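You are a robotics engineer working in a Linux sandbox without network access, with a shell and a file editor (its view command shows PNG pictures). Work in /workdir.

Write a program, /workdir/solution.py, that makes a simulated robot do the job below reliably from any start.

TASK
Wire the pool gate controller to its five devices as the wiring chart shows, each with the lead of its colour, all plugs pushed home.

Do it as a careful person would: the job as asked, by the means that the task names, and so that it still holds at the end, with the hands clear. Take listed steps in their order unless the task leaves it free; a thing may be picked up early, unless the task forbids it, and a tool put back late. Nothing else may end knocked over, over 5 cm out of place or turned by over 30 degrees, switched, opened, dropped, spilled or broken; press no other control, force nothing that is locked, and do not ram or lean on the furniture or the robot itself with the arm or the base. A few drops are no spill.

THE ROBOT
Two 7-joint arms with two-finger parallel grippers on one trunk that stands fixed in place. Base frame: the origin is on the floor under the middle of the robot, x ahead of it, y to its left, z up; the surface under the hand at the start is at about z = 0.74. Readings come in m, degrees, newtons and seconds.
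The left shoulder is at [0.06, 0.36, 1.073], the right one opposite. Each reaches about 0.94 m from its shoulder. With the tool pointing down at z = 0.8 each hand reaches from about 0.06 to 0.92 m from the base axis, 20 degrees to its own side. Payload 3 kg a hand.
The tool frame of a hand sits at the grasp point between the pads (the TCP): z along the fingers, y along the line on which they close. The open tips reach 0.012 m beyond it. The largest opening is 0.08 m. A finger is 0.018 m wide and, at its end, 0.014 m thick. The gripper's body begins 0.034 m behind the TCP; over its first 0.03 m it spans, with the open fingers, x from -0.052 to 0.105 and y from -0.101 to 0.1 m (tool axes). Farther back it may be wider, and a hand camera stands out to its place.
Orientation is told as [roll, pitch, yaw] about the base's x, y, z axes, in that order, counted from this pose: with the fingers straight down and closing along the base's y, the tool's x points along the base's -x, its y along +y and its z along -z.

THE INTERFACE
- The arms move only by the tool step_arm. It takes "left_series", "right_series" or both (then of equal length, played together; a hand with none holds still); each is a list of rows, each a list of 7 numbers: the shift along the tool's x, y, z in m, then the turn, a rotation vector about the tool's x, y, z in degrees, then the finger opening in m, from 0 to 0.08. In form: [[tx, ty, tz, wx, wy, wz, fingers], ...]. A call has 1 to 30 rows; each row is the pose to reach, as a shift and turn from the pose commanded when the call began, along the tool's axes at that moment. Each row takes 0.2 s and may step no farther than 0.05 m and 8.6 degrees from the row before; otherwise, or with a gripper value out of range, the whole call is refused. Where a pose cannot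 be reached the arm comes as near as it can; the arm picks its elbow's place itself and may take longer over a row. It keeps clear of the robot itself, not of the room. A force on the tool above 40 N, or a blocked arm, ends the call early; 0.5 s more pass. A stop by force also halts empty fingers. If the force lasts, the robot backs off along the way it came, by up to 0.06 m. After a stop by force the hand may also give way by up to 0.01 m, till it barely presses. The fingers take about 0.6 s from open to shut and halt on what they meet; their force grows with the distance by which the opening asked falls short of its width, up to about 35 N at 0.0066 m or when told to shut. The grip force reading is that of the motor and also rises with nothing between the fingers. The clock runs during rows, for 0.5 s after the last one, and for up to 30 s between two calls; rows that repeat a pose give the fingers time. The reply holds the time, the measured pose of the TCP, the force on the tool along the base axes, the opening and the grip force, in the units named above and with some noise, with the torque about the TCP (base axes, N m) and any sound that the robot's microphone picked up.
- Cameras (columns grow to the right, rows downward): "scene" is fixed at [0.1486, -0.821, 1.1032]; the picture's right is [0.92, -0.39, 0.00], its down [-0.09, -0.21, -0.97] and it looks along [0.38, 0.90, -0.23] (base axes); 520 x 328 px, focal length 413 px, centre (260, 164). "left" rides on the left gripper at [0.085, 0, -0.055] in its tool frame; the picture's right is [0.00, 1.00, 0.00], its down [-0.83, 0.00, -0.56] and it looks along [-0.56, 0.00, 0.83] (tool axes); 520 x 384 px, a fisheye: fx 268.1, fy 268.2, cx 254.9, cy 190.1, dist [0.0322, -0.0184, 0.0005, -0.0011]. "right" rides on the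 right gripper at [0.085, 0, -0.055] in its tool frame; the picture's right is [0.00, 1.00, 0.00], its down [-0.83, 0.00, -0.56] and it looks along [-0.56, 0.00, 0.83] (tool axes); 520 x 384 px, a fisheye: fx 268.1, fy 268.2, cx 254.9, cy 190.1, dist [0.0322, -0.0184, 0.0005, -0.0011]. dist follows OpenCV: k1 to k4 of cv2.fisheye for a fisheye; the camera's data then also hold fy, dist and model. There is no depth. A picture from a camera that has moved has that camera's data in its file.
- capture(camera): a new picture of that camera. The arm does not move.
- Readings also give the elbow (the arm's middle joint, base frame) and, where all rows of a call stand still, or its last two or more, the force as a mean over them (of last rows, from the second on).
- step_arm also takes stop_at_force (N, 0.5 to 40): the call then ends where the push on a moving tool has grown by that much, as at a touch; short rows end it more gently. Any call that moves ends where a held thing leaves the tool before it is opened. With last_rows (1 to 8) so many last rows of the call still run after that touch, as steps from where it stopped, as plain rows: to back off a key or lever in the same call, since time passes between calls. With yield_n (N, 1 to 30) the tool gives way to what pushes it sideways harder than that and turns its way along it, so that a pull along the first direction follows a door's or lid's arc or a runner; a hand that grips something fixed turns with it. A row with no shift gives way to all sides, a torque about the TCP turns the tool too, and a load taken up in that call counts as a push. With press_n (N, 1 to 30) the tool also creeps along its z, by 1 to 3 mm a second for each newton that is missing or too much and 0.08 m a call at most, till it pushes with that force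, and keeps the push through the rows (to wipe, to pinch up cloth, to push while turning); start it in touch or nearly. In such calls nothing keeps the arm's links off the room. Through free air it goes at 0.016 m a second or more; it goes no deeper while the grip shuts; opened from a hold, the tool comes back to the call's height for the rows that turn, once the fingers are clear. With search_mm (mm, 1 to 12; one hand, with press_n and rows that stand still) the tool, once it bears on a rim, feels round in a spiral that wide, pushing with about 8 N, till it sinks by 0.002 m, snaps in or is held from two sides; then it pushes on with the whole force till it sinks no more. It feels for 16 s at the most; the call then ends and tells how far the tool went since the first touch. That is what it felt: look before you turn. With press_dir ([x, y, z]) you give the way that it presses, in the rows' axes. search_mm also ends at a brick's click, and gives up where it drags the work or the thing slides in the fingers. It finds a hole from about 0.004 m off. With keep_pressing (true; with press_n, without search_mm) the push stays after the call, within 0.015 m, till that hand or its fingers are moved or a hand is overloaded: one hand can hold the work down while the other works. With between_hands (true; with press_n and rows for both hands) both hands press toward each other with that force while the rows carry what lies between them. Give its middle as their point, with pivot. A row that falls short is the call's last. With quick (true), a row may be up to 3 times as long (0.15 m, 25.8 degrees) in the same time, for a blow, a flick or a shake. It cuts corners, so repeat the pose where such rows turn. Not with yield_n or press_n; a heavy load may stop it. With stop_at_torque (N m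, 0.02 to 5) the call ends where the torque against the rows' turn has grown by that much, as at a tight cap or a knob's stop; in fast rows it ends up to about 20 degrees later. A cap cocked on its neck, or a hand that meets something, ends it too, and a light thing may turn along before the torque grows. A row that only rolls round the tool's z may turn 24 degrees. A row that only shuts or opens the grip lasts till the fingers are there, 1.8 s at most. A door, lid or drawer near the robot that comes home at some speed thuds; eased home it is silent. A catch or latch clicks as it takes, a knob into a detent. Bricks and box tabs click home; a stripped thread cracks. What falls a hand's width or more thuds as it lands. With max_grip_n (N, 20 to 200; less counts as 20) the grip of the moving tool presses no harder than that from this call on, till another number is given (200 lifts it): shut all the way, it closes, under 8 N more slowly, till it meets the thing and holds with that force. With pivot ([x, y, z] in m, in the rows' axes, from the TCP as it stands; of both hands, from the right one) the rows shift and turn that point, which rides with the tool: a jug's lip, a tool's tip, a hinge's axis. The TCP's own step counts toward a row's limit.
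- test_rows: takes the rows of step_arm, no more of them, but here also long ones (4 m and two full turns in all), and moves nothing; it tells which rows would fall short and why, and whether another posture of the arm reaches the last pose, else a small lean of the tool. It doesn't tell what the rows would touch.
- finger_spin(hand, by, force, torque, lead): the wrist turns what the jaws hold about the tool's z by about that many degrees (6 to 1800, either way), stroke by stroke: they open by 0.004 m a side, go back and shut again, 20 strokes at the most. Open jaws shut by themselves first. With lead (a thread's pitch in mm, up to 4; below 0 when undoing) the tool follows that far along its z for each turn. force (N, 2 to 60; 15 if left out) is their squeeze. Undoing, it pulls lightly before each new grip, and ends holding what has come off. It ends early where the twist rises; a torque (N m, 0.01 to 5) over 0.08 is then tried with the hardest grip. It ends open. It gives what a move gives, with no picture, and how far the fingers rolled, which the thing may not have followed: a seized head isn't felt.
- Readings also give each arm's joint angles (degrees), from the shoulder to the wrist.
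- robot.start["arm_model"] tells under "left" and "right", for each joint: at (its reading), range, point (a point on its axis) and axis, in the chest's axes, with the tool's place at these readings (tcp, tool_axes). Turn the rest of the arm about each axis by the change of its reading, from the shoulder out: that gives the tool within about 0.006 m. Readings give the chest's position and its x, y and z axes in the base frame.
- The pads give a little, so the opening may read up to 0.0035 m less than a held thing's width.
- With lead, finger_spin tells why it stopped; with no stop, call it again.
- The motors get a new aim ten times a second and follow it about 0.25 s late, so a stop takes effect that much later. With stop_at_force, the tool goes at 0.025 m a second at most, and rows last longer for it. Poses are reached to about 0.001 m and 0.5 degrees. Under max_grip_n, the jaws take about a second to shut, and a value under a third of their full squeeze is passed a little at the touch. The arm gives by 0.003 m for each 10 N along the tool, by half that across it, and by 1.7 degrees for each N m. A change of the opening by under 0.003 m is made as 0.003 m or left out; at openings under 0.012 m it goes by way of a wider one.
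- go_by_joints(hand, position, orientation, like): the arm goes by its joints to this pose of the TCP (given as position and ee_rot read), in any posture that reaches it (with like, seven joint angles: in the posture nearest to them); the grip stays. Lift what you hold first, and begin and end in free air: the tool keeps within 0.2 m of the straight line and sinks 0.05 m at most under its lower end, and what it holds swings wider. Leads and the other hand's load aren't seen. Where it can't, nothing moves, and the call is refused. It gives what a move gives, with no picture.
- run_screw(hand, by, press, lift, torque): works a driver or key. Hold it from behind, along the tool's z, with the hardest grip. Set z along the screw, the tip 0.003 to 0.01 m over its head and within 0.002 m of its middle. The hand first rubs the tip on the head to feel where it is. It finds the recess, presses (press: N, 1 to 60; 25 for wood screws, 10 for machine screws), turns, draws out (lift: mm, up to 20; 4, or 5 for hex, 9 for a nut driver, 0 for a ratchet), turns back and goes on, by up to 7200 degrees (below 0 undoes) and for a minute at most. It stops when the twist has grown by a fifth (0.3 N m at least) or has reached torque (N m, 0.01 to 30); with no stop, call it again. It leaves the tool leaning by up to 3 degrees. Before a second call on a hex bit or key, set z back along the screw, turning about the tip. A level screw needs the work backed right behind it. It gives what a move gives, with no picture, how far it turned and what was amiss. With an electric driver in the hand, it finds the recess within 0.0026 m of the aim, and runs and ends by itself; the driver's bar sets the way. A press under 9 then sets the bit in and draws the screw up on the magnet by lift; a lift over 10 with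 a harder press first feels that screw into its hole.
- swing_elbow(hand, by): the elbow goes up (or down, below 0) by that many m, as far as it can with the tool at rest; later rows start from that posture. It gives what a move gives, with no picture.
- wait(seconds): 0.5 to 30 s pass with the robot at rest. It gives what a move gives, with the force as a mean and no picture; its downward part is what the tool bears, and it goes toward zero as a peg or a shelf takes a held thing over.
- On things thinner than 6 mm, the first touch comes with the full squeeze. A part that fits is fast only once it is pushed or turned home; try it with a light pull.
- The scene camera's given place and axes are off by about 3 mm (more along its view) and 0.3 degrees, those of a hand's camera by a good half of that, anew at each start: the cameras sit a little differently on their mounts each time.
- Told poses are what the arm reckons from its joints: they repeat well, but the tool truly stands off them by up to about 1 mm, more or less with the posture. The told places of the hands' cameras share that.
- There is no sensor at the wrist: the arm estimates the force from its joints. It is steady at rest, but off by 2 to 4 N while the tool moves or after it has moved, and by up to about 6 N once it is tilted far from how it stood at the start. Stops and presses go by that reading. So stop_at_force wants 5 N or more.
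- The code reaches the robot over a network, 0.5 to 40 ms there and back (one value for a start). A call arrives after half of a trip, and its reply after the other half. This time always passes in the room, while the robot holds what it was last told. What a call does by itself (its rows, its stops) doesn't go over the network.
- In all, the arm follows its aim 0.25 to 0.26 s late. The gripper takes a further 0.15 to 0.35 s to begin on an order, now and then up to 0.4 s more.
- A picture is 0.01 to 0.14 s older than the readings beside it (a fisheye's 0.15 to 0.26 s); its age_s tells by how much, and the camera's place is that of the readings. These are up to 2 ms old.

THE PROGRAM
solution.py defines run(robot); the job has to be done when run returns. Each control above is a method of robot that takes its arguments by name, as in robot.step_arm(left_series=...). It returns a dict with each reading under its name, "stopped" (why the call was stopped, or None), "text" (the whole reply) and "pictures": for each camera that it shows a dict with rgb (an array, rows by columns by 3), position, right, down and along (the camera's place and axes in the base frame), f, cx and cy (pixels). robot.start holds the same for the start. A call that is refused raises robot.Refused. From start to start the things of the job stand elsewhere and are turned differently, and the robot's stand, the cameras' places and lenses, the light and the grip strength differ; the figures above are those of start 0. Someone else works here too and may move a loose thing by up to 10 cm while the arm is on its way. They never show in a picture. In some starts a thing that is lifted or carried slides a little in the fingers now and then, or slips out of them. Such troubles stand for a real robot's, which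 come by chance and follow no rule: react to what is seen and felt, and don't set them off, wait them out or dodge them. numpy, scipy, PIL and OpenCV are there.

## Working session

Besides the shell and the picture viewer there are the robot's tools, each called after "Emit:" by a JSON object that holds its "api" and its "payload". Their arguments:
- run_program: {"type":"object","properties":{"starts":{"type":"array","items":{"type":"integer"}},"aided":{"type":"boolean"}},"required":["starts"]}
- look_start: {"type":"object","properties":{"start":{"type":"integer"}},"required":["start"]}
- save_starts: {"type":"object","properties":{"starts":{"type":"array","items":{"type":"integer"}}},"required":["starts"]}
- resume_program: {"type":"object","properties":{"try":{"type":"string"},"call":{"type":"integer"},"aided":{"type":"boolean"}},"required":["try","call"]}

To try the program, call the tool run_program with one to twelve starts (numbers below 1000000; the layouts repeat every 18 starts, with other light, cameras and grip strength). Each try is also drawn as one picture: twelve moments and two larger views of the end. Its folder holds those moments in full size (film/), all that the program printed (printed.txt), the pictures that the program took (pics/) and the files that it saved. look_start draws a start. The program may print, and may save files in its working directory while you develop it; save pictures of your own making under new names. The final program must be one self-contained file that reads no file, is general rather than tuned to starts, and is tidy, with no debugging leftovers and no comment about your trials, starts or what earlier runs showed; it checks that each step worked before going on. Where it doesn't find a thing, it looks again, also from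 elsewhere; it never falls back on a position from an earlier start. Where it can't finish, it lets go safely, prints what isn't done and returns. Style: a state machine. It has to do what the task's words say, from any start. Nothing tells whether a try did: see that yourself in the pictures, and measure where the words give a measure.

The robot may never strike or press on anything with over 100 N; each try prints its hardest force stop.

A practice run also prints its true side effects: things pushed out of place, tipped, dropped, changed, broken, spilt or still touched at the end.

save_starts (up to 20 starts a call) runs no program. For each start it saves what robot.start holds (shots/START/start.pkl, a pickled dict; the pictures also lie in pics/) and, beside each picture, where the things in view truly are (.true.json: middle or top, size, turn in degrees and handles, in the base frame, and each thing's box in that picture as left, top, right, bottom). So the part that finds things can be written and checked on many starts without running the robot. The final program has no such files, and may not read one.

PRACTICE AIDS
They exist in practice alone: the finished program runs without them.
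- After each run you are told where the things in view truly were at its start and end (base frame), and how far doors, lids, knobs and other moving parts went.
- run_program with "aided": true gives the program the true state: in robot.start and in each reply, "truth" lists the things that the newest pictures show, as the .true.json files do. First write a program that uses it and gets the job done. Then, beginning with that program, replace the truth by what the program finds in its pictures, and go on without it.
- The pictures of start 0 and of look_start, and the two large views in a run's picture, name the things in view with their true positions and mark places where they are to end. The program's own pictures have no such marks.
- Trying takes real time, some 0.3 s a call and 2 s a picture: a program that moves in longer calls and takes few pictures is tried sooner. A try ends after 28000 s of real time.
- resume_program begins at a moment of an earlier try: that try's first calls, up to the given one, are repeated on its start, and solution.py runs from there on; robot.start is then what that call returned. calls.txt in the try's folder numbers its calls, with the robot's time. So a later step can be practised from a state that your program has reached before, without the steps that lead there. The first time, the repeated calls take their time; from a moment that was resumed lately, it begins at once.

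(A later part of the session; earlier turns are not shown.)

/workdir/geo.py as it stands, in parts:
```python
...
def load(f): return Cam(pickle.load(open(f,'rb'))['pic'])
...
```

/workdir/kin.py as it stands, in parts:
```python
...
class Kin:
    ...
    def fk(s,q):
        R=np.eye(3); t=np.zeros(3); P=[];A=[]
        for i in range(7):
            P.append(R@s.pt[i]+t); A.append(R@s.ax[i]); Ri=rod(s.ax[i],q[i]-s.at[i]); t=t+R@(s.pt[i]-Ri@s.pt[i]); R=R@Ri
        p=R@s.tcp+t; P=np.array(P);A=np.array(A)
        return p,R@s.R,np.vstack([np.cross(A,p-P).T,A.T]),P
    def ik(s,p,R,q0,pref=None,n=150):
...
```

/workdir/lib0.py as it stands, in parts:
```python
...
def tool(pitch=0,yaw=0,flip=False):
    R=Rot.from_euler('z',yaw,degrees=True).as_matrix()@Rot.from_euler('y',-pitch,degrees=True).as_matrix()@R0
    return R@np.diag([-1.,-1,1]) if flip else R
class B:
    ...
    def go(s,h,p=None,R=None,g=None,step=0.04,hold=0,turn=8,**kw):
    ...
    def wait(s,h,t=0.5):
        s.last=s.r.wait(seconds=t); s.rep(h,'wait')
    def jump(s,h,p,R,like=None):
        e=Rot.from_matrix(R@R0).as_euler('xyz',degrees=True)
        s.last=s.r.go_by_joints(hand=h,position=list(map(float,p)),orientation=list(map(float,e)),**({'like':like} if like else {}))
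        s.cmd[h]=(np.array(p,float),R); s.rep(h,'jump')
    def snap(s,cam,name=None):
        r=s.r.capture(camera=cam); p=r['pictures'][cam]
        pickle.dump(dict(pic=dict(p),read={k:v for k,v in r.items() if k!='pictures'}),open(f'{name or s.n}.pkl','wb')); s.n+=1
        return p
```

View /workdir/v/a.png

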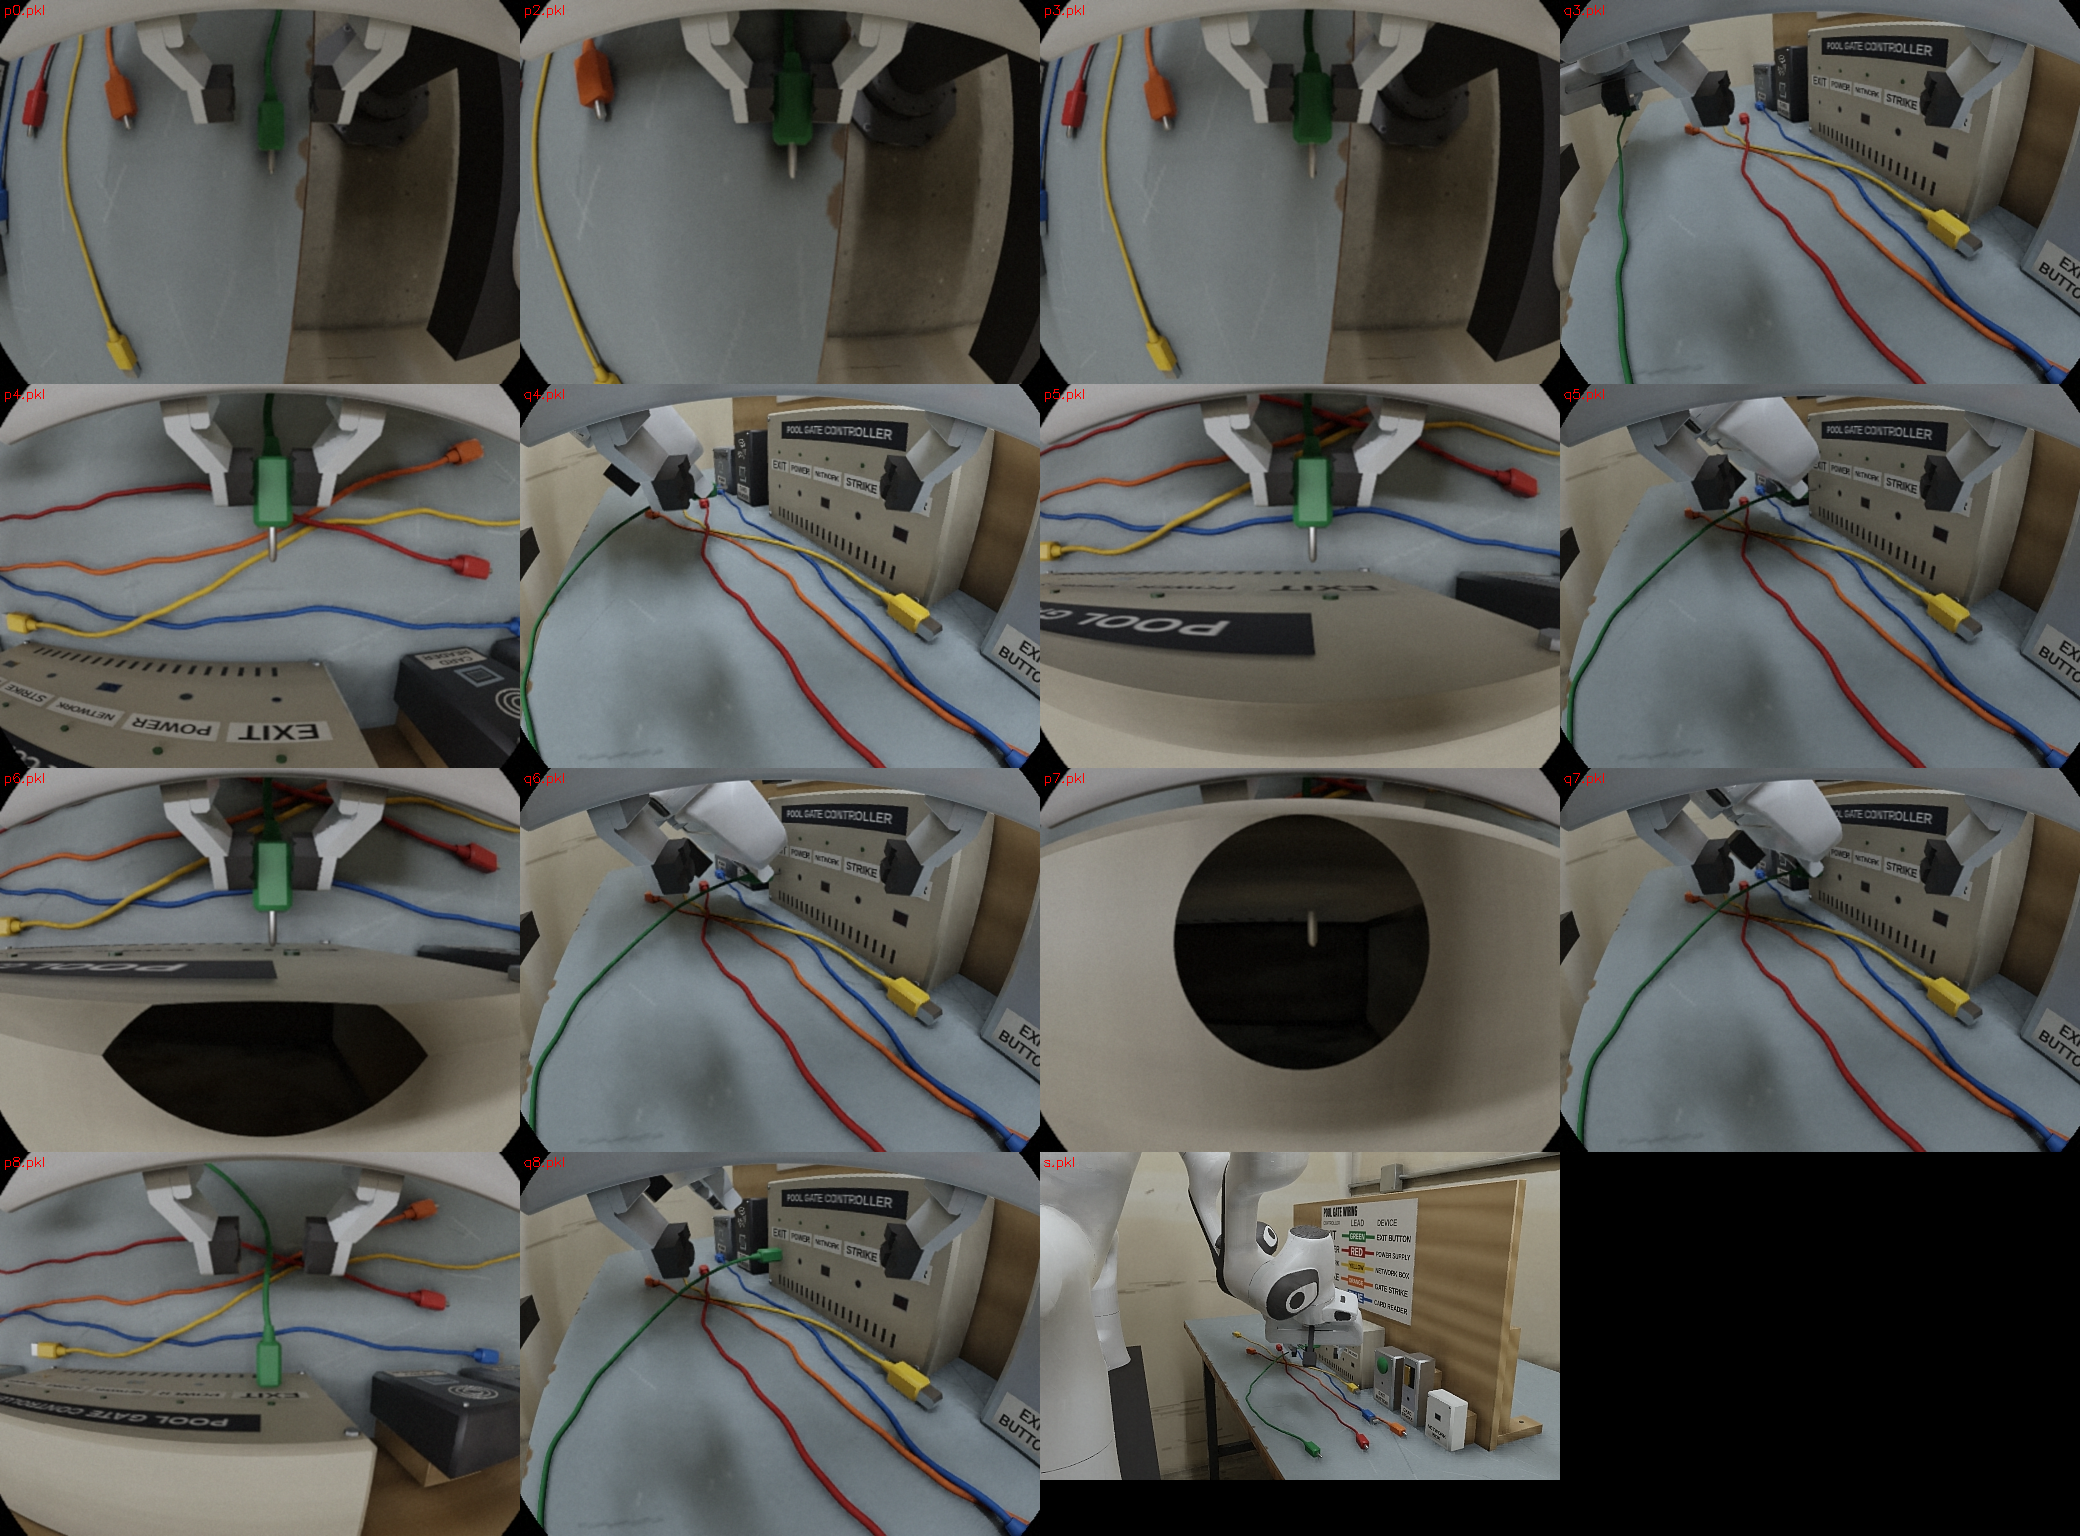

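```bash
cd /workdir; cat lib0.py > solution.py; cat >> solution.py <<'EOF'
def run(robot):
    b=B(robot); A=40
    b.go('right',[0.42,-0.35,1.05],tool(0,0))
    b.go('left',[0.45,0.3,0.95],tool(0,-45))
    for pick,ins in [((0.5,0.3),(0.58,0.38)),((0.45,0.45),(0.58,0.5)),((0.6,0.45),(0.74,0.5)),((0.4,0.15),(0.58,0.3)),((0.4,0.55),(0.58,-0.05)),((0.36,0.3),(0.57,0.42))]:
        print('--',pick,ins)
        b.go('left',[*pick,0.95],tool(34,90,1))
        b.go('left',[*pick,0.80],tool(A,90,1))
        b.go('left',[ins[0]-0.08,ins[1],0.81],tool(A,0,1),step=0.02,turn=5); print(b.last['left_elbow'])
        b.go('left',[ins[0],ins[1],0.80],step=0.02)
        b.go('left',[ins[0]-0.08,ins[1],0.9],step=0.02)
    print(robot.test_rows(left_series=[[0,0,-0.1,0,0,0,0.08],[0,0,-0.1,0,0,170,0.08]]))
EOF
```

```text
(no output)
```

Emit:
{"api": "run_program", "payload": {"starts": [11], "aided": true}}

```text
start 11: the program ran to its end; ended at 76 s after 34 calls; force stops 0; side effects: none; picture: runs/007_start11/film.png
truly, at the start (base frame, m): blue gate lead middle [0.755, 0.175, 0.743]; blue plug middle [0.751, 0.463, 0.747], turned 1.0 degrees; blue plug middle [0.758, -0.112, 0.747], turned -179.0 degrees; red gate lead middle [0.725, 0.0, 0.743]; red plug middle [0.723, 0.286, 0.747], turned 1.0 degrees; red plug middle [0.728, -0.285, 0.747], turned -179.0 degrees; green gate lead middle [0.662, -0.013, 0.743]; green plug middle [0.677, 0.274, 0.747], turned -2.0 degrees; green plug middle [0.649, -0.301, 0.747], turned 177.0 degrees; orange gate lead middle [0.687, 0.224, 0.743]; orange plug middle [0.663, 0.508, 0.747], turned 5.0 degrees; orange plug middle [0.71, -0.061, 0.747], turned -175.0 degrees; yellow gate lead middle [0.621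, 0.114, 0.743]; yellow plug middle [0.634, 0.401, 0.747], turned -3.0 degrees; yellow plug middle [0.607, -0.173, 0.747], turned 177.0 degrees
truly, at the end (base frame, m): blue gate lead middle [0.755, 0.175, 0.743]; blue plug middle [0.751, 0.463, 0.747], turned 1.0 degrees; blue plug middle [0.758, -0.112, 0.747], turned -179.0 degrees; red gate lead middle [0.725, 0.0, 0.743]; red plug middle [0.723, 0.286, 0.747], turned 1.0 degrees; red plug middle [0.728, -0.285, 0.747], turned -179.0 degrees; green gate lead middle [0.662, -0.013, 0.743]; green plug middle [0.677, 0.274, 0.747], turned -2.0 degrees; green plug middle [0.649, -0.301, 0.747], turned 177.0 degrees; orange gate lead middle [0.687, 0.224, 0.743]; orange plug middle [0.663, 0.508, 0.747], turned 5.0 degrees; orange plug middle [0.71, -0.061, 0.747], turned -175.0 degrees; yellow gate lead middle [0.621, 0.114, 0.743]; yellow plug middle [0.634, 0.401, 0.747], turned -3.0 degrees; yellow plug middle [0.607, -0.173, 0.747], turned 177.0 degrees
int 1, 7 at its end (1 is at the shoulder); short by 0.001 m and 48.0 degrees; another posture of the arm reaches the last pose)', 'truth': [{'name': 'blue gate lead', 'centre': [0.755, 0.175, 0.743], 'corners': [[0.751, 0.439, 0.747], [0.758, -0.089, 0.747], [0.758, -0.089, 0.747], [0.751, 0.439, 0.747]], 'top_z': 0.747}, {'name': 'blue plug', 'centre': [0.751, 0.463, 0.747], 'size': [0.015, 0.015, 0.051], 'yaw': 1.0, 'tilt': 90, 'foot_top_z': [0.74, 0.755]}, {'name': 'blue plug', 'centre': [0.758, -0.112, 0.747], 'size': [0.015, 0.015, 0.051], 'yaw': -179.0, 'tilt': 90, 'foot_top_z': [0.74, 0.755]}, {'name': 'red gate lead', 'centre': [0.725, 0.0, 0.743], 'corners': [[0.723, 0.264, 0.747], [0.728, -0.264, 0.747], [0.728, -0.264, 0.747], [0.723, 0.264, 0.747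]], 'top_z': 0.747}, {'name': 'red plug', 'centre': [0.723, 0.286, 0.747], 'size': [0.015, 0.015, 0.048], 'yaw': 1.0, 'tilt': 90, 'foot_top_z': [0.74, 0.755]}, {'name': 'red plug', 'centre': [0.728, -0.285, 0.747], 'size': [0.015, 0.015, 0.048], 'yaw': -179.0, 'tilt': 90, 'foot_top_z': [0.74, 0.755]}, {'name': 'green gate lead', 'centre': [0.662, -0.013, 0.743], 'corners': [[0.65, -0.277, 0.747], [0.65, -0.277, 0.747], [0.676, 0.25, 0.747], [0.676, 0.25, 0.747]], 'top_z': 0.747}, {'name': 'green plug', 'centre': [0.677, 0.274, 0.747], 'size': [0.015, 0.015, 0.052], 'yaw': -2.0, 'tilt': 90, 'foot_top_z': [0.74, 0.755]}, {'name': 'green plug', 'centre': [0.649, -0.301, 0.747], 'size': [0.015, 0.015, 0.052], 'yaw': 177.0, 'tilt': 90, 'foot_top_z': [0.74, 0.755]}, {'name': 'orange gate lead', 'centre': [0.687, 0.224, 0.743], 'corners': [[0.664, 0.486, 0.747], [0.708, -0.04, 0.747], [0.708, -0.04, 0.747], [0.664, 0.486, 0.747]], 'top_z': 0.747}, {'name': 'orange plug', 'centre': [0.663, 0.508, 0.747], 'size': [0.015, 0.015, 0.048], 'yaw': 5.0, 'tilt': 90, 'foot_top_z': [0.74, 0.755]}, {'name': 'orange plug', 'centre': [0.71, -0.061, 0.747], 'size': [0.015, 0.015, 0.048], 'yaw': -175.0, 'tilt': 90, 'foot_top_z': [0.74, 0.755]}, {'name': 'yellow gate lead', 'centre': [0.621, 0.114, 0.743], 'corners': [[0.608, -0.15, 0.747], [0.608, -0.15, 0.747], [0.633, 0.378, 0.747], [0.633, 0.378, 0.747]], 'top_z': 0.747}, {'name': 'yellow plug', 'centre': [0.634, 0.401, 0.747], 'size': [0.015, 0.015, 0.051], 'yaw': -3.0, 'tilt': 90, 'foot_top_z': [0.74, 0.755]}, {'name': 'yellow plug', 'centre': [0.607, -0.173, 0.747], 'size': [0.015, 0.015, 0.051], 'yaw': 177.0, 'tilt': 90, 'foot_top_z': [0.74, 0.755]}], 'pictures': {}}
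```

```bash
cd /workdir; cat $(ls -d runs/*start11 | tail -1)/printed.txt | cut -c1-260 | sed 's/F \[.*\] w 0.0[0-9]* [0-9.]*//'
```

```text
1.9 right go [ 0.4199 -0.3494  1.0503] err [-0.1  0.6  0.3] [ 0.2 -0.1  0.1]  None [  9 -33  -8 153  -4  59   5] []
3.6 left go [0.4499 0.3001 0.9498] err [-0.1  0.1 -0.2] [ 0.1 -0.1 -0.4]  None [ 11 -15  -2 155  -1  40 -36] []
-- (0.5, 0.3) (0.58, 0.38)
5.5 left go [0.5007 0.3001 0.9503] err [0.7 0.1 0.3] [ 0.2  0.2 -0.1]  None [ 12   0   6 139 -38  60 -47] []
6.9 left go [0.5    0.3004 0.8001] err [0.  0.4 0.1] [-0.1 -0.2  0.1]  None [ 14  23   4 135 -54  52 -26] []
11.2 left go [0.5005 0.3802 0.8102] err [0.5 0.2 0.2] [ 0.2  0.1 -0. ]  None [ -64   27   51  145 -163   22  -41] []
[0.2, 0.5, 1.3319]
12.8 left go [0.58   0.3803 0.7994] err [ 0.   0.3 -0.6] [-0.1 -0.   0.1]  None [ -52   35   42  131 -155   19  -50] []
14.7 left go [0.5004 0.3803 0.8995] err [ 0.4  0.3 -0.5] [-0.   0.1  0.1]  None [ -93   15   81  147 -153    9  -46] []
-- (0.45, 0.45) (0.58, 0.5)
17.6 left go [0.4503 0.4503 0.9499] err [ 0.3  0.3 -0.1] [ 0.   0.2 -0.2]  None [-130   19  128  152  -61   60  -48] []
18.9 left go [0.4501 0.4508 0.7996] err [ 0.1  0.8 -0.4] [ 0.1 -0.   0. ]  None [-131  -24  130  150  -57   26  -34] []
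22.0 left go [0.4844 0.4826 0.8065] err [-15.6 -17.4  -3.5] [ 0.5 -0.2 29.8]  None [-163  -19  151  143 -164   18    4] []
[0.235, 0.3499, 1.349]
23.7 left go [0.5797 0.4986 0.8008] err [-0.3 -1.4  0.8] [0.4 0.4 0.7]  None [-164  -32  152  123 -162    9    7] []
25.7 left go [0.4995 0.5002 0.9004] err [-0.5  0.2  0.4] [0.  0.1 0.1]  None [-145   -6  125  142 -150    6  -19] []
-- (0.6, 0.45) (0.74, 0.5)
28.2 left go [0.6    0.4506 0.9505] err [0.  0.6 0.5] [-0.1  0.2  0.3]  None [-129  -18  126  127  -28   45  -71] []
29.5 left go [0.5999 0.4506 0.8004] err [-0.1  0.6  0.4] [-0.1  0.1  0.2]  None [-135  -42  134  126  -23   29  -63] []
33.2 left go [0.6507 0.4918 0.8093] err [-9.3 -8.2 -0.7] [ 0.1  0.6 14.5]  None [-164  -44  144  130  -31  -33 -135] []
[0.3289, 0.332, 1.256]
34.8 left go [0.74   0.5005 0.7999] err [ 0.   0.5 -0.1] [-0.   0.1  0.2]  None [-164  -57  136  102  -61  -28  -95] []
36.7 left go [0.6591 0.4998 0.8999] err [-0.9 -0.2 -0.1] [-0.1 -0.  -0.1]  None [-151  -39  123  124  -66  -31 -100] []
-- (0.4, 0.15) (0.58, 0.3)
39.4 left go [0.4001 0.1497 0.9493] err [ 0.1 -0.3 -0.7] [ 0.2 -0.2  0.1]  None [-45 -24  86 140  -4  63 -51] []
40.9 left go [0.401  0.1489 0.7994] err [ 1.  -1.1 -0.6] [0.2 0.1 0.2]  None [-78 -40 125 137   7  50 -50] []
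45.9 left go [0.498  0.2949 0.8102] err [-2.  -5.1  0.2] [ 0.4 -0.1  2.7]  None [-153  -16  163  144 -164   19   -3] []
[0.2178, 0.3069, 1.354]
47.5 left go [0.58   0.2971 0.8006] err [ 0.  -2.9  0.6] [0.6 0.2 0.6]  None [-156  -27  164  127 -164   12   -1] []
49.4 left go [0.5001 0.2996 0.8997] err [ 0.1 -0.4 -0.3] [ 0.1  0.  -0.1]  None [-132   -2  136  146 -150    8  -24] []
-- (0.4, 0.55) (0.58, -0.05)
52.2 left go [0.4001 0.5492 0.9497] err [ 0.1 -0.8 -0.3] [-0.1  0.1  0.1]  None [-143   32  123  158  -76   61  -55] []
53.7 left go [0.3999 0.5501 0.7998] err [-0.1  0.1 -0.2] [ 0.1 -0.1  0.2]  None [-134  -32  115  153  -77   11  -26] []
60.2 left go [ 0.4965 -0.0309  0.8094] err [-0.3 -0.3 -0.3] [ 0.2 -0.1  0. ]  None [-102  -36  143  123  -80   11  -49] []
61.0 left go [ 0.4995 -0.0504  0.8095] err [-0.5 -0.4 -0.5] [ 0.2 -0.1 -0.2]  None [-102  -37  143  121  -79   10  -51] []
[0.158, 0.131, 1.2839]
62.5 left go [ 0.5797 -0.0506  0.7996] err [-0.3 -0.6 -0.4] [ 0.1 -0.  -0.1]  None [-113  -44  148  110  -71    7  -63] []
64.4 left go [ 0.4999 -0.0501  0.9003] err [-0.1 -0.1  0.3] [-0.  -0.1 -0.2]  None [-98 -23 141 127 -66  16 -70] []
-- (0.36, 0.3) (0.57, 0.42)
67.5 left go [0.3598 0.3    0.9496] err [-0.2  0.  -0.4] [-0.1  0.  -0.2]  None [-109   30  135  159  -50   75  -28] []
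68.8 left go [0.3597 0.3002 0.7994] err [-0.3  0.2 -0.6] [0.3 0.2 0.2]  None [-103  -16  132  158  -39   38  -26] []
72.6 left go [0.4663 0.3969 0.8084] err [-23.7 -23.1  -1.6] [ 0.3  0.1 16.9]  None [-164  -13  161  150 -164   22   -2] []
[0.2091, 0.3449, 1.363]
73.9 left go [0.5269 0.4076 0.8035] err [-43.1 -12.4   3.5] [ 0.6 -0.   0.5]  None [-163  -21  159  138 -164   17    0] []
75.8 left go [0.4902 0.4202 0.9008] err [0.2 0.2 0.8] [ 0.  -0.  -0.1]  None [-138    1  126  148 -149    9  -28] []
{'stopped': None, 'text': 'left hand would fall short: row 2 (row 2: joint 1, 7 at its end (1 is at the shoulder); short by 0.001 m and 48.0 degrees; another posture of the arm reaches the last pose)', 'left hand would fall short': 'row 2 (row 2: joint 1, 7 at
```

```bash
cd /workdir; cat > t1.py <<'EOF'
from kin import *
from lib0 import tool
st=pickle.load(open('shots/0/start.pkl','rb'))
K=Kin(st,'left')
np.set_printoptions(linewidth=200,suppress=True,precision=0)
def sim(q,p1,R1,n=20):
    p0,R0_,_,_=K.fk(q); w=Rot.from_matrix(R1@R0_.T).as_rotvec()
    for k in range(1,n+1):
        q,e,sv=K.ik(p0+(p1-p0)*k/n,Rot.from_rotvec(w*k/n).as_matrix()@R0_,q,n=6)
    return q,e,sv
if __name__=='__main__':
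  q=np.radians([14,23,4,135,-54,52,-26.])
  q,e,sv=sim(q,np.array([.5,.38,.81]),tool(40,0,1)); print('minnorm',np.degrees(q),e)
  for pref in ([-50,45,55,130,-100,40,-50],[-60,60,75,130,-100,40,-50]):
   pref=np.radians(pref); print()
   for x,y,z,yaw in [(0.5,0.38,.795,0),(0.58,0.38,.795,0),(0.5,0.5,.795,0),(0.58,0.14,.795,0),(0.58,-0.04,.795,0),(0.78,0.5,.795,0),(0.78,0.0,.795,0),(0.36,0.3,.755,90),(0.5,0.55,.755,90),(0.65,0.55,.755,90),(0.5,0.1,.755,90),(0.65,0.1,.755,90),(0.5,0.3,.755,150),(0.5,0.2,.755,-45),(0.5,0.3,1.0,0),(0.4,0.3,1.0,0)]:
    q,e,sv=K.ik(np.array([x,y,z]),tool(40,yaw,1),pref,pref)
    print(x,y,z,yaw,np.degrees(q),'%.4f %.3f'%(e,sv),K.fk(q)[3][3]*1000)
EOF
python3 t1.py
```

```text
minnorm [ -20.   16.   16.  144. -164.   19.   -7.] 0.08598748733773436

0.5 0.38 0.795 0 [ -75.   39.   58.  146. -158.   28.  -58.] 0.0000 0.112 [ 186.  567. 1291.]
0.58 0.38 0.795 0 [ -64.   44.   52.  133. -149.   24.  -66.] 0.0000 0.098 [ 229.  562. 1266.]
0.5 0.5 0.795 0 [ -90.   45.   55.  138. -163.   16.  -71.] 0.0000 0.108 [ 127.  617. 1263.]
0.58 0.14 0.795 0 [ -33.   47.   54.  129. -128.   43.  -61.] 0.0000 0.118 [ 317.  447. 1255.]
0.58 -0.04 0.795 0 [  -8.   56.   53.  112. -115.   55.  -65.] 0.0000 0.137 [ 357.  336. 1206.]
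0.78 0.5 0.795 0 [ -52.   64.   40.   91. -103.   10. -122.] 0.0000 0.049 [ 294.  572. 1155.]
0.78 0.0 0.795 0 [  -6.   72.   49.   76. -108.   44.  -93.] 0.0000 0.105 [ 382.  330. 1117.]
0.36 0.3 0.755 90 [-35.  36.  54. 151. -79.  69.   1.] 0.0000 0.124 [ 284.  436. 1298.]
0.5 0.55 0.755 90 [-57.  38.  41. 134. -98.  59. -27.] 0.0000 0.146 [ 238.  536. 1283.]
0.65 0.55 0.755 90 [-46.  53.  40. 106. -91.  67. -41.] 0.0000 0.144 [ 301.  532. 1212.]
0.5 0.1 0.755 90 [ -6.  58.  51. 108. -69.  87.  -8.] 0.0000 0.140 [ 360.  326. 1198.]
0.65 0.1 0.755 90 [  0.  71.  49.  76. -76.  94. -25.] 0.0000 0.103 [ 376.  296. 1127.]
0.5 0.3 0.755 150 [-33.  52.  47. 113. -46.  81.  14.] 0.0000 0.137 [ 331.  466. 1222.]
0.5 0.2 0.755 -45 [ -52.   57.   51.  132. -163.   13.  -86.] 0.0000 0.111 [ 290.  552. 1203.]
0.5 0.3 1.0 0 [ -34.  -15.   30.  147. -122.  -10.  -57.] 0.0000 0.018 [  75.  320. 1397.]
0.4 0.3 1.0 0 [ -22.  -34.   17.  164. -121.  -14.  -58.] 0.0000 0.036 [ -31.  296. 1380.]

0.5 0.38 0.795 0 [ -82.   46.   61.  147. -154.   31.  -69.] 0.0000 0.115 [ 168.  601. 1266.]
0.58 0.38 0.795 0 [ -71.   50.   57.  134. -145.   28.  -76.] 0.0000 0.104 [ 213.  595. 1240.]
0.5 0.5 0.795 0 [ -94.   48.   57.  139. -159.   17.  -79.] 0.0000 0.108 [ 112.  630. 1249.]
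0.58 0.14 0.795 0 [ -40.   55.   61.  131. -130.   50.  -67.] 0.0000 0.131 [ 322.  488. 1221.]
0.58 -0.04 0.795 0 [ -14.   64.   61.  112. -120.   62.  -68.] 0.0000 0.149 [ 370.  364. 1175.]
0.78 0.5 0.795 0 [ -59.   70.   51.   92. -108.   18. -127.] 0.0000 0.065 [ 276.  599. 1129.]
0.78 0.0 0.795 0 [ -10.   78.   58.   77. -115.   49.  -96.] 0.0000 0.111 [ 386.  348. 1095.]
0.36 0.3 0.755 90 [-44.  45.  61. 151. -84.  79.   2.] 0.0000 0.129 [ 293.  483. 1266.]
0.5 0.55 0.755 90 [ -69.   46.   52.  134. -103.   69.  -29.] 0.0000 0.156 [ 217.  581. 1255.]
0.65 0.55 0.755 90 [-54.  60.  51. 106. -99.  75. -41.] 0.0000 0.149 [ 288.  566. 1184.]
0.5 0.1 0.755 90 [-12.  65.  59. 107. -76.  95.  -6.] 0.0000 0.144 [ 372.  351. 1168.]
0.65 0.1 0.755 90 [ -4.  77.  59.  76. -85. 100. -25.] 0.0000 0.105 [ 382.  313. 1104.]
0.5 0.3 0.755 150 [-40.  60.  55. 112. -53.  87.  19.] 0.0000 0.140 [ 330.  500. 1192.]
0.5 0.2 0.755 -45 [ -55.   59.   52.  133. -159.   14.  -93.] 0.0000 0.109 [ 285.  566. 1191.]
0.5 0.3 1.0 0 [-106.   59.  108.  159. -105.   48. -105.] 0.0000 0.112 [  64.  629. 1258.]
0.4 0.3 1.0 0 [-124.   75.  117.  174. -100.   56. -111.] 0.0346 0.104 [ -44.  646. 1192.]
```

```bash
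cd /workdir; cat lib0.py kin.py > solution.py; cat >> solution.py <<'EOF'
def run(robot):
    b=B(robot); K=Kin(robot.start,'left')
    pref=np.radians([-55,52,62,130,-100,40,-50])
    b.go('right',[0.42,-0.35,1.05],tool(0,0))
    b.go('left',[0.45,0.3,1.0],tool(0,0))
    for A in (28,35):
     for pick,ins in [((0.5,0.3),(0.58,0.38)),((0.45,0.45),(0.58,0.5)),((0.6,0.45),(0.74,0.5)),((0.4,0.15),(0.58,0.3)),((0.4,0.55),(0.58,-0.05)),((0.36,0.3),(0.57,0.42))]:
        print('--',A,pick,ins)
        q,e,sv=K.ik(np.array([*pick,0.9]),tool(A,90,1),pref,pref); print(np.degrees(q).round())
        b.jump('left',[*pick,0.9],tool(A,90,1),list(map(float,np.degrees(q))))
        b.go('left',[*pick,0.80],tool(A,90,1))
        b.go('left',[ins[0]-0.05,ins[1],0.81],tool(A,0,1),step=0.02,turn=5); print(b.last['left_elbow'])
        b.go('left',[ins[0],ins[1],0.80],step=0.02)
        b.go('left',[ins[0]-0.08,ins[1],0.88],step=0.02)
EOF
```

```text
(no output)
```

Emit:
{"api": "run_program", "payload": {"starts": [11]}}

```text
start 11: the program ran to its end; ended at 139 s after 64 calls; force stops 0; side effects: none; picture: runs/008_start11/film.png
truly, at the start (base frame, m): blue gate lead middle [0.755, 0.175, 0.743]; blue plug middle [0.751, 0.463, 0.747], turned 1.0 degrees; blue plug middle [0.758, -0.112, 0.747], turned -179.0 degrees; red gate lead middle [0.725, 0.0, 0.743]; red plug middle [0.723, 0.286, 0.747], turned 1.0 degrees; red plug middle [0.728, -0.285, 0.747], turned -179.0 degrees; green gate lead middle [0.662, -0.013, 0.743]; green plug middle [0.677, 0.274, 0.747], turned -2.0 degrees; green plug middle [0.649, -0.301, 0.747], turned 177.0 degrees; orange gate lead middle [0.687, 0.224, 0.743]; orange plug middle [0.663, 0.508, 0.747],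 turned 5.0 degrees; orange plug middle [0.71, -0.061, 0.747], turned -175.0 degrees; yellow gate lead middle [0.621, 0.114, 0.743]; yellow plug middle [0.634, 0.401, 0.747], turned -3.0 degrees; yellow plug middle [0.607, -0.173, 0.747], turned 177.0 degrees
truly, at the end (base frame, m): blue gate lead middle [0.755, 0.175, 0.743]; blue plug middle [0.751, 0.463, 0.747], turned 1.0 degrees; blue plug middle [0.758, -0.112, 0.747], turned -179.0 degrees; red gate lead middle [0.725, 0.0, 0.743]; red plug middle [0.723, 0.286, 0.747], turned 1.0 degrees; red plug middle [0.728, -0.285, 0.747], turned -179.0 degrees; green gate lead middle [0.662, -0.013, 0.743]; green plug middle [0.677, 0.274, 0.747], turned -2.0 degrees; green plug middle [0.649, -0.301, 0.747], turned 177.0 degrees; orange gate lead middle [0.687, 0.224, 0.743]; orange plug middle [0.663, 0.508, 0.747], turned 5.0 degrees; orange plug middle [0.71, -0.061, 0.747], turned -175.0 degrees; yellow gate lead middle [0.621, 0.114, 0.743]; yellow plug middle [0.634, 0.401, 0.747], turned -3.0 degrees; yellow plug middle [0.607, -0.173, 0.747], turned 177.0 degrees
51  80 -12] []
108.2 left go [0.3991 0.1499 0.7995] err [-0.9 -0.1 -0.5] [ 0.1 -0.   0. ] F [-0.2, -1.2, 0.3] w 0.0799 0.0 None [-21  41  61 135 -63  76  -2] []
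112.3 left go [0.5297 0.3006 0.8097] err [-0.3  0.6 -0.3] [ 0.2 -0.2 -0.2] F [2.3, -0.6, 2.0] w 0.0799 0.1 None [ -53   31   51  141 -138   24  -58] []
[0.236, 0.488, 1.316]
113.4 left go [0.5805 0.2994 0.7997] err [ 0.5 -0.6 -0.3] [ 0.1 -0.1 -0.2] F [0.8, 0.8, 2.2] w 0.0799 0.1 None [ -48   38   46  132 -134   23  -66] []
115.1 left go [0.5003 0.3006 0.8795] err [ 0.3  0.6 -0.5] [ 0.1 -0.2 -0. ] F [2.6, 0.3, 1.1] w 0.0799 0.0 None [ -61   11   60  146 -135   10  -51] []
-- 35 (0.4, 0.55) (0.58, -0.05)
[-122.   46.  100.  158.  -93.   75.  -46.]
117.6 left jump [0.3997 0.5496 0.8999] err [-0.3 -0.4 -0.1] [-0.1 -0.1  0. ] F [0.4, -2.8, 0.3] w 0.0799 0.0 None [-122   45  100  158  -92   74  -46] []
118.7 left go [0.3994 0.5499 0.8001] err [-0.6 -0.1  0.1] [ 0.1 -0.2 -0. ] F [-0.2, -1.8, 2.1] w 0.0799 0.1 None [-102   45   73  154 -107   71  -33] []
125.2 left go [ 0.5257 -0.0304  0.8096] err [-0.1  0.2 -0.1] [-0.1 -0.1 -0.1] F [1.2, 2.7, -0.4] w 0.0799 0.0 None [ -20   66   69  121 -116   69  -67] []
125.9 left go [ 0.5299 -0.0497  0.81  ] err [-0.1  0.3  0. ] [-0.  -0.1  0. ] F [1.1, 0.9, 0.4] w 0.0799 0.0 None [ -18   68   69  118 -117   69  -70] []
[0.3729, 0.3829, 1.1642]
127.1 left go [ 0.5799 -0.0506  0.7998] err [-0.1 -0.6 -0.2] [ 0.1  0.1 -0. ] F [0.4, 0.1, 1.1] w 0.0799 0.0 None [ -17   71   67  110 -117   66  -76] []
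128.8 left go [ 0.4997 -0.0494  0.8799] err [-0.3  0.6 -0.1] [-0.  -0.1  0. ] F [2.0, 0.2, 0.9] w 0.0799 0.0 None [ -23   62   77  125 -109   72  -71] []
-- 35 (0.36, 0.3) (0.57, 0.42)
[-81.  43. 105. 158. -67.  86. -14.]
131.2 left jump [0.3596 0.2997 0.9   ] err [-0.4 -0.3  0. ] [-0.2 -0.1  0. ] F [1.4, -3.1, 0.8] w 0.0799 0.0 None [-81  43 105 158 -67  86 -14] []
132.3 left go [0.3597 0.3003 0.7996] err [-0.3  0.3 -0.4] [ 0.1 -0.1  0. ] F [-0.5, -1.9, 2.2] w 0.0799 0.0 None [-58  41  75 156 -80  75  -4] []
136.4 left go [0.5196 0.4197 0.81  ] err [-0.4 -0.3  0. ] [ 0.1 -0.  -0.3] F [2.5, 0.1, 0.3] w 0.0799 0.0 None [ -79   39   56  141 -144   19  -76] []
[0.172, 0.5781, 1.2889]
137.5 left go [0.5699 0.4198 0.8   ] err [-0.1 -0.2  0. ] [ 0.1 -0.  -0.1] F [2.6, 1.1, 1.0] w 0.0799 0.1 None [ -71   44   52  132 -138   19  -81] []
139.2 left go [0.4898 0.4202 0.8802] err [-0.2  0.2  0.2] [ 0.1 -0.  -0. ] F [2.2, 0.6, 0.7] w 0.0799 0.1 None [ -94   23   72  147 -140    8  -71] []
```

```bash
cd /workdir; cat $(ls -d runs/*start11 | tail -1)/printed.txt | cut -c1-260 | sed 's/F \[.*\] w 0.0[0-9]* [0-9.]*//; s/left go \[[^]]*\]//'
```

```text
1.9 right go [ 0.42   -0.3496  1.0495] err [ 0.   0.4 -0.5] [ 0.2 -0.1  0.1]  None [  9 -33  -8 154  -4  59   5] []
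3.3  err [ 0.4  0.  -0.4] [-0.  -0.1 -0. ]  None [  4 -21   5 152   2  49   7] []
-- 28 (0.5, 0.3) (0.58, 0.38)
[-65.  33.  83. 138. -64.  72. -29.]
6.2 left jump [0.5002 0.3002 0.9002] err [0.2 0.2 0.2] [-0.  -0.2 -0.2]  None [-66  35  84 138 -66  73 -28] []
7.3  err [-0.4 -0.4  0.4] [ 0.2 -0.1 -0.1]  None [-50  44  64 136 -78  70 -19] []
11.5  err [ 0.1  0.8 -0.2] [ 0.1 -0.2 -0.1]  None [ -73   39   56  141 -123   21  -90] []
[0.194, 0.5638, 1.2901]
12.6  err [ 0.  -0.2 -0.1] [ 0.  0. -0.]  None [ -66   44   52  132 -117   22  -97] []
14.3  err [0.1 0.8 0.2] [-0.1 -0.1  0.2]  None [ -84   18   67  148 -111    6  -93] []
-- 28 (0.45, 0.45) (0.58, 0.5)
[-102.   43.   97.  151.  -79.   73.  -39.]
16.6 left jump [0.4502 0.4499 0.9   ] err [ 0.2 -0.1  0. ] [-0.1 -0.2 -0.1]  None [-102   42   97  151  -79   72  -39] []
17.7  err [-0.6 -0.1 -0.5] [ 0.1 -0.1 -0. ]  None [-83  44  72 148 -93  67 -28] []
21.8  err [ 0.1 -0.2 -0.3] [ 0.2  0.1 -0. ]  None [ -88   44   55  137 -116   16 -115] []
[0.1371, 0.613, 1.2651]
23.1  err [ 0.2 -0.2  0.1] [0.3 0.1 0.1]  None [ -81   50   53  129 -110   19 -120] []
24.8  err [-0.3  0.5  0.2] [0.2 0.1 0.2]  None [ -99   26   64  146  -98    5 -126] []
-- 28 (0.6, 0.45) (0.74, 0.5)
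[-66.  36.  68. 124. -71.  68. -47.]
27.4 left jump [0.5999 0.4503 0.9003] err [-0.1  0.3  0.3] [-0.2  0.1 -0.2]  None [-64  34  66 124 -69  66 -48] []
28.5  err [ 0.3 -0.5  0.3] [ 0.1 -0.2  0. ]  None [-55  45  54 121 -82  64 -38] []
32.9  err [0.2 0.2 0.3] [-0.1  0.1  0.1]  None [ -67   56   50  112  -91   22 -135] []
[0.2321, 0.6041, 1.2059]
34.0  err [-0.1  0.6  0.1] [-0.1  0.2  0.2]  None [ -62   63   51  102  -87   25 -141] []
35.7  err [ 0.  -0.3 -0.5] [-0.   0.1  0.1]  None [ -77   46   59  122  -82   22 -140] []
-- 28 (0.4, 0.15) (0.58, 0.3)
[-46.  34.  87. 140. -54.  77. -11.]
39.4 left jump [0.4002 0.1502 0.8999] err [ 0.2  0.2 -0.1] [0.  0.3 0.1]  None [-46  32  86 140 -53  75 -12] []
40.5  err [-0.4 -0.8  0.5] [0.1 0.3 0. ]  None [-28  41  64 138 -65  69  -3] []
44.7  err [ 0.3 -0.1  0.3] [-0.1 -0.1 -0. ]  None [ -57   34   54  141 -121   23  -78] []
[0.2341, 0.509, 1.3061]
45.8  err [ 0.4  0.  -0.4] [0.  0.1 0. ]  None [ -52   41   50  132 -116   24  -86] []
47.5  err [0.2 0.4 0.3] [0.  0.  0.1]  None [ -67   12   63  148 -107    8  -82] []
-- 28 (0.4, 0.55) (0.58, -0.05)
[-125.   49.  100.  157.  -89.   72.  -51.]
50.0 left jump [0.3996 0.5505 0.8996] err [-0.4  0.5 -0.4] [-0.2 -0.1 -0. ]  None [-125   48  100  157  -89   71  -51] []
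51.2  err [0.  0.1 0. ] [0.1 0.  0.1]  None [-107   48   75  154 -105   67  -39] []
57.7  err [ 0.3  0.1 -0.7] [0.3 0.1 0.1]  None [ -22   68   70  119 -109   68  -74] []
58.4  err [ 0.1  0.4 -0.2] [0.3 0.1 0.3]  None [ -19   70   70  116 -110   68  -76] []
[0.375, 0.388, 1.1559]
59.5  err [-0.9 -0.7 -0.1] [ 0.   0.  -0.1]  None [ -18   73   68  108 -110   66  -82] []
61.2  err [0.5 0.7 0.3] [-0.1 -0.2 -0. ]  None [ -24   64   78  123 -102   71  -77] []
-- 28 (0.36, 0.3) (0.57, 0.42)
[-87.  49. 106. 160. -69.  83. -16.]
63.7 left jump [0.3601 0.3007 0.8995] err [ 0.1  0.7 -0.5] [-0.2 -0.   0.3]  None [-87  49 106 160 -69  83 -16] []
64.9  err [-0.3  0.4 -0.6] [ 0.2 -0.1 -0. ]  None [-67  44  78 158 -83  72  -7] []
69.0  err [-0.3 -0.8  0.2] [-0.  -0.1 -0.1]  None [ -83   43   59  142 -123   22  -99] []
[0.1613, 0.5951, 1.2758]
70.1  err [-0.1  0.2 -0.7] [0.  0.1 0. ]  None [ -76   48   56  134 -117   24 -105] []
71.8  err [-0.8  0.1  0.3] [0.  0.  0.1]  None [ -97   23   72  150 -109    9 -103] []
-- 35 (0.5, 0.3) (0.58, 0.38)
[-57.  29.  78. 136. -64.  75. -27.]
74.3 left jump [0.4997 0.2995 0.9   ] err [-0.3 -0.5  0. ] [ 0.  -0.   0.3]  None [-56  27  76 137 -62  73 -28] []
75.5  err [-0.4 -1.1 -0.1] [0.1 0.  0.2]  None [-41  40  58 134 -75  72 -18] []
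79.7  err [-0.4 -0.2  0.1] [ 0.1  0.1 -0. ]  None [ -66   34   52  140 -144   19  -64] []
[0.208, 0.532, 1.308]
80.8  err [-0.9 -0.4 -0.2] [0.1 0.2 0.1]  None [ -58   39   46  131 -139   18  -70] []
82.5  err [0.2 0.  0.2] [0.1 0.2 0.2]  None [ -80   16   66  145 -143    7  -57] []
-- 35 (0.45, 0.45) (0.58, 0.5)
[-97.  38.  96. 151. -80.  76. -35.]
84.9 left jump [0.4501 0.4501 0.8996] err [ 0.1  0.1 -0.4] [-0.  -0.1 -0.2]  None [-98  37  96 151 -80  74 -35] []
86.0  err [-0.5  0.  -0.5] [ 0.2 -0.1 -0.2]  None [-76  42  69 148 -93  71 -24] []
90.1  err [0.3 0.2 0.2] [ 0.  -0.1  0. ]  None [ -85   43   53  134 -142   12  -88] []
[0.1491, 0.604, 1.2712]
91.2  err [-0.5 -0.4 -0.8] [0.  0.  0.1]  None [ -75   46   48  126 -135   12  -92] []
93.0  err [ 0.2  0.5 -0.8] [ 0.  -0.1  0.2]  None [ -95   28   62  140 -138    2  -84] []
-- 35 (0.6, 0.45) (0.74, 0.5)
[-60.  34.  64. 123. -74.  71. -43.]
95.3 left jump [0.6001 0.4499 0.8997] err [ 0.1 -0.1 -0.3] [-0.1 -0.1 -0.2]  None [-59  33  62 123 -73  70 -44] []
96.4  err [-0.3 -0.8 -0.1] [ 0.   0.1 -0. ]  None [-50  45  52 120 -84  69 -35] []
100.6  err [-0.3  0.7 -0.3] [-0.  -0.3 -0.2]  None [ -60   51   40  110 -108    9 -114] []
[0.2491, 0.581, 1.2208]
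102.0  err [-0.3 -0.7 -0.4] [-0.  -0.1 -0.2]  None [ -55   58   40  101  -96   11 -126] []
103.7  err [-0.2 -0.1 -0.4] [-0.  -0.1 -0.2]  None [ -66   38   44  121  -95    6 -123] []
-- 35 (0.4, 0.15) (0.58, 0.3)
[-37.  32.  81. 137. -53.  82. -10.]
107.1 left jump [0.3998 0.15   0.9002] err [-0.2  0.   0.2] [ 0.  -0.1  0. ]  None [-36  29  80 137 -51  80 -12] []
108.2  err [-0.9 -0.1 -0.5] [ 0.1 -0.   0. ]  None [-21  41  61 135 -63  76  -2] []
112.3  err [-0.3  0.6 -0.3] [ 0.2 -0.2 -0.2]  None [ -53   31   51  141 -138   24  -58] []
[0.236, 0.488, 1.316]
113.4  err [ 0.5 -0.6 -0.3] [ 0.1 -0.1 -0.2]  None [ -48   38   46  132 -134   23  -66] []
115.1  err [ 0.3  0.6 -0.5] [ 0.1 -0.2 -0. ]  None [ -61   11   60  146 -135   10  -51] []
-- 35 (0.4, 0.55) (0.58, -0.05)
[-122.   46.  100.  158.  -93.   75.  -46.]
117.6 left jump [0.3997 0.5496 0.8999] err [-0.3 -0.4 -0.1] [-0.1 -0.1  0. ]  None [-122   45  100  158  -92   74  -46] []
118.7  err [-0.6 -0.1  0.1] [ 0.1 -0.2 -0. ]  None [-102   45   73  154 -107   71  -33] []
125.2  err [-0.1  0.2 -0.1] [-0.1 -0.1 -0.1]  None [ -20   66   69  121 -116   69  -67] []
125.9  err [-0.1  0.3  0. ] [-0.  -0.1  0. ]  None [ -18   68   69  118 -117   69  -70] []
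[0.3729, 0.3829, 1.1642]
127.1  err [-0.1 -0.6 -0.2] [ 0.1  0.1 -0. ]  None [ -17   71   67  110 -117   66  -76] []
128.8  err [-0.3  0.6 -0.1] [-0.  -0.1  0. ]  None [ -23   62   77  125 -109   72  -71] []
-- 35 (0.36, 0.3) (0.57, 0.42)
[-81.  43. 105. 158. -67.  86. -14.]
131.2 left jump [0.3596 0.2997 0.9   ] err [-0.4 -0.3  0. ] [-0.2 -0.1  0. ]  None [-81  43 105 158 -67  86 -14] []
132.3  err [-0.3  0.3 -0.4] [ 0.1 -0.1  0. ]  None [-58  41  75 156 -80  75  -4] []
136.4  err [-0.4 -0.3  0. ] [ 0.1 -0.  -0.3]  None [ -79   39   56  141 -144   19  -76] []
[0.172, 0.5781, 1.2889]
137.5  err [-0.1 -0.2  0. ] [ 0.1 -0.  -0.1]  None [ -71   44   52  132 -138   19  -81] []
139.2  err [-0.2  0.2  0.2] [ 0.1 -0.  -0. ]  None [ -94   23   72  147 -140    8  -71] []
```

```bash
cd /workdir; cat > exp1.py <<'EOF'
PREF=np.radians([-55,52,62,130,-100,40,-50])
def jump(b,h,p,R):
    K=Kin(b.r.start,h); q,e,sv=K.ik(np.array(p,float),R,PREF,PREF)
    b.jump(h,p,R,list(map(float,np.degrees(q))))
def truth(b,name,h='left'):
    print([ (t['centre'],t.get('yaw'),t.get('tilt')) for t in b.r.capture(camera=h)['truth']+b.r.capture(camera='scene')['truth'] if name+' plug' in t['name']])
def pick(b,h,c,yaw,A,tip):
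    u=np.array([np.cos(np.radians(yaw)),np.sin(np.radians(yaw)),0])
    c=np.array([*c,0.7475])+(12-tip)/2000*u
    tcp=c-0.008*u; tcp[2]=0.74+0.0165
    b.g[h]=0.03
    jump(b,h,tcp+[0,0,0.12],tool(A,yaw,1))
    b.go(h,tcp+[0,0,0.04],g=0.03); b.go(h,tcp,step=0.02)
    b.go(h,g=0.0,hold=1)
    b.go(h,tcp+[0,0,0.06],step=0.02)
def insert(b,h,S,A,tip,dp=0,err=(0,0),F=20):
    R=tool(A+dp,0,1); off=Rot.from_euler('y',-dp,degrees=True).apply([-0.021-tip/1000,0,0.009])+[0,*err]; S=np.array(S)
    b.go(h,S+off+[-0.04,0,0.01],R,step=0.02,turn=5)
    b.go(h,S+off+[-0.004,0,0.0],step=0.02)
    d=R.T@np.array([1.,0,0])
    b.go(h,hold=5,press_n=F,search_mm=6,press_dir=list(map(float,d))); print(b.last.get(h+'_mean force'))
def leave(b,h):
    b.go(h,g=0.025,hold=1)
    b.go(h,b.cmd[h][0]+[-0.06,0,0.07]); 
EOF
cat lib0.py kin.py exp1.py > solution.py; cat >> solution.py <<'EOF'
def run(robot):
    b=B(robot); A=35
    b.go('right',[0.40,-0.2,1.05],tool(0,0))
    b.go('left',[0.40,0.3,1.05],tool(0,0))
    pick(b,'left',(0.464,0.479),106,A,13); b.snap('left','a0')
    b.go('left',[0.45,0.15,0.92],tool(A,20,1),step=0.02)
    jump(b,'right',[0.47,-0.02,0.92],tool(56,90)); b.wait('right'); b.snap('right','a1'); b.snap('left','a2')
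    b.go('right',[0.42,-0.2,0.95])
    insert(b,'left',(0.605,0.050,0.79),A,13,err=(0.002,0.001)); truth(b,'yellow')
    for k in range(4):
        b.go('left',b.cmd['left'][0]+[-0.0008,0,0],hold=2)
    b.go('left',b.cmd['left'][0]+[-0.01,0,0],step=0.001,stop_at_force=25); truth(b,'yellow')
    d=tool(A,0,1).T@np.array([1.,0,0])
    b.go('left',hold=8,press_n=20,press_dir=list(map(float,d))); truth(b,'yellow')
    leave(b,'left'); b.snap('left','a3')
    b.go('left',[0.45,0.35,0.95])
    pick(b,'right',(0.399,-0.271),-86,A,14)
    insert(b,'right',(0.605,-0.163,0.79),A,14,dp=7); truth(b,'green','right'); leave(b,'right');  b.snap('right','a4')
    pick(b,'right',(0.486,-0.281),-100,A,10)
    insert(b,'right',(0.605,0.095,0.79),A,10,dp=12); truth(b,'red','right'); leave(b,'right');  b.snap('right','a5'); b.snap('scene','a6')
EOF
```

```text
(no output)
```

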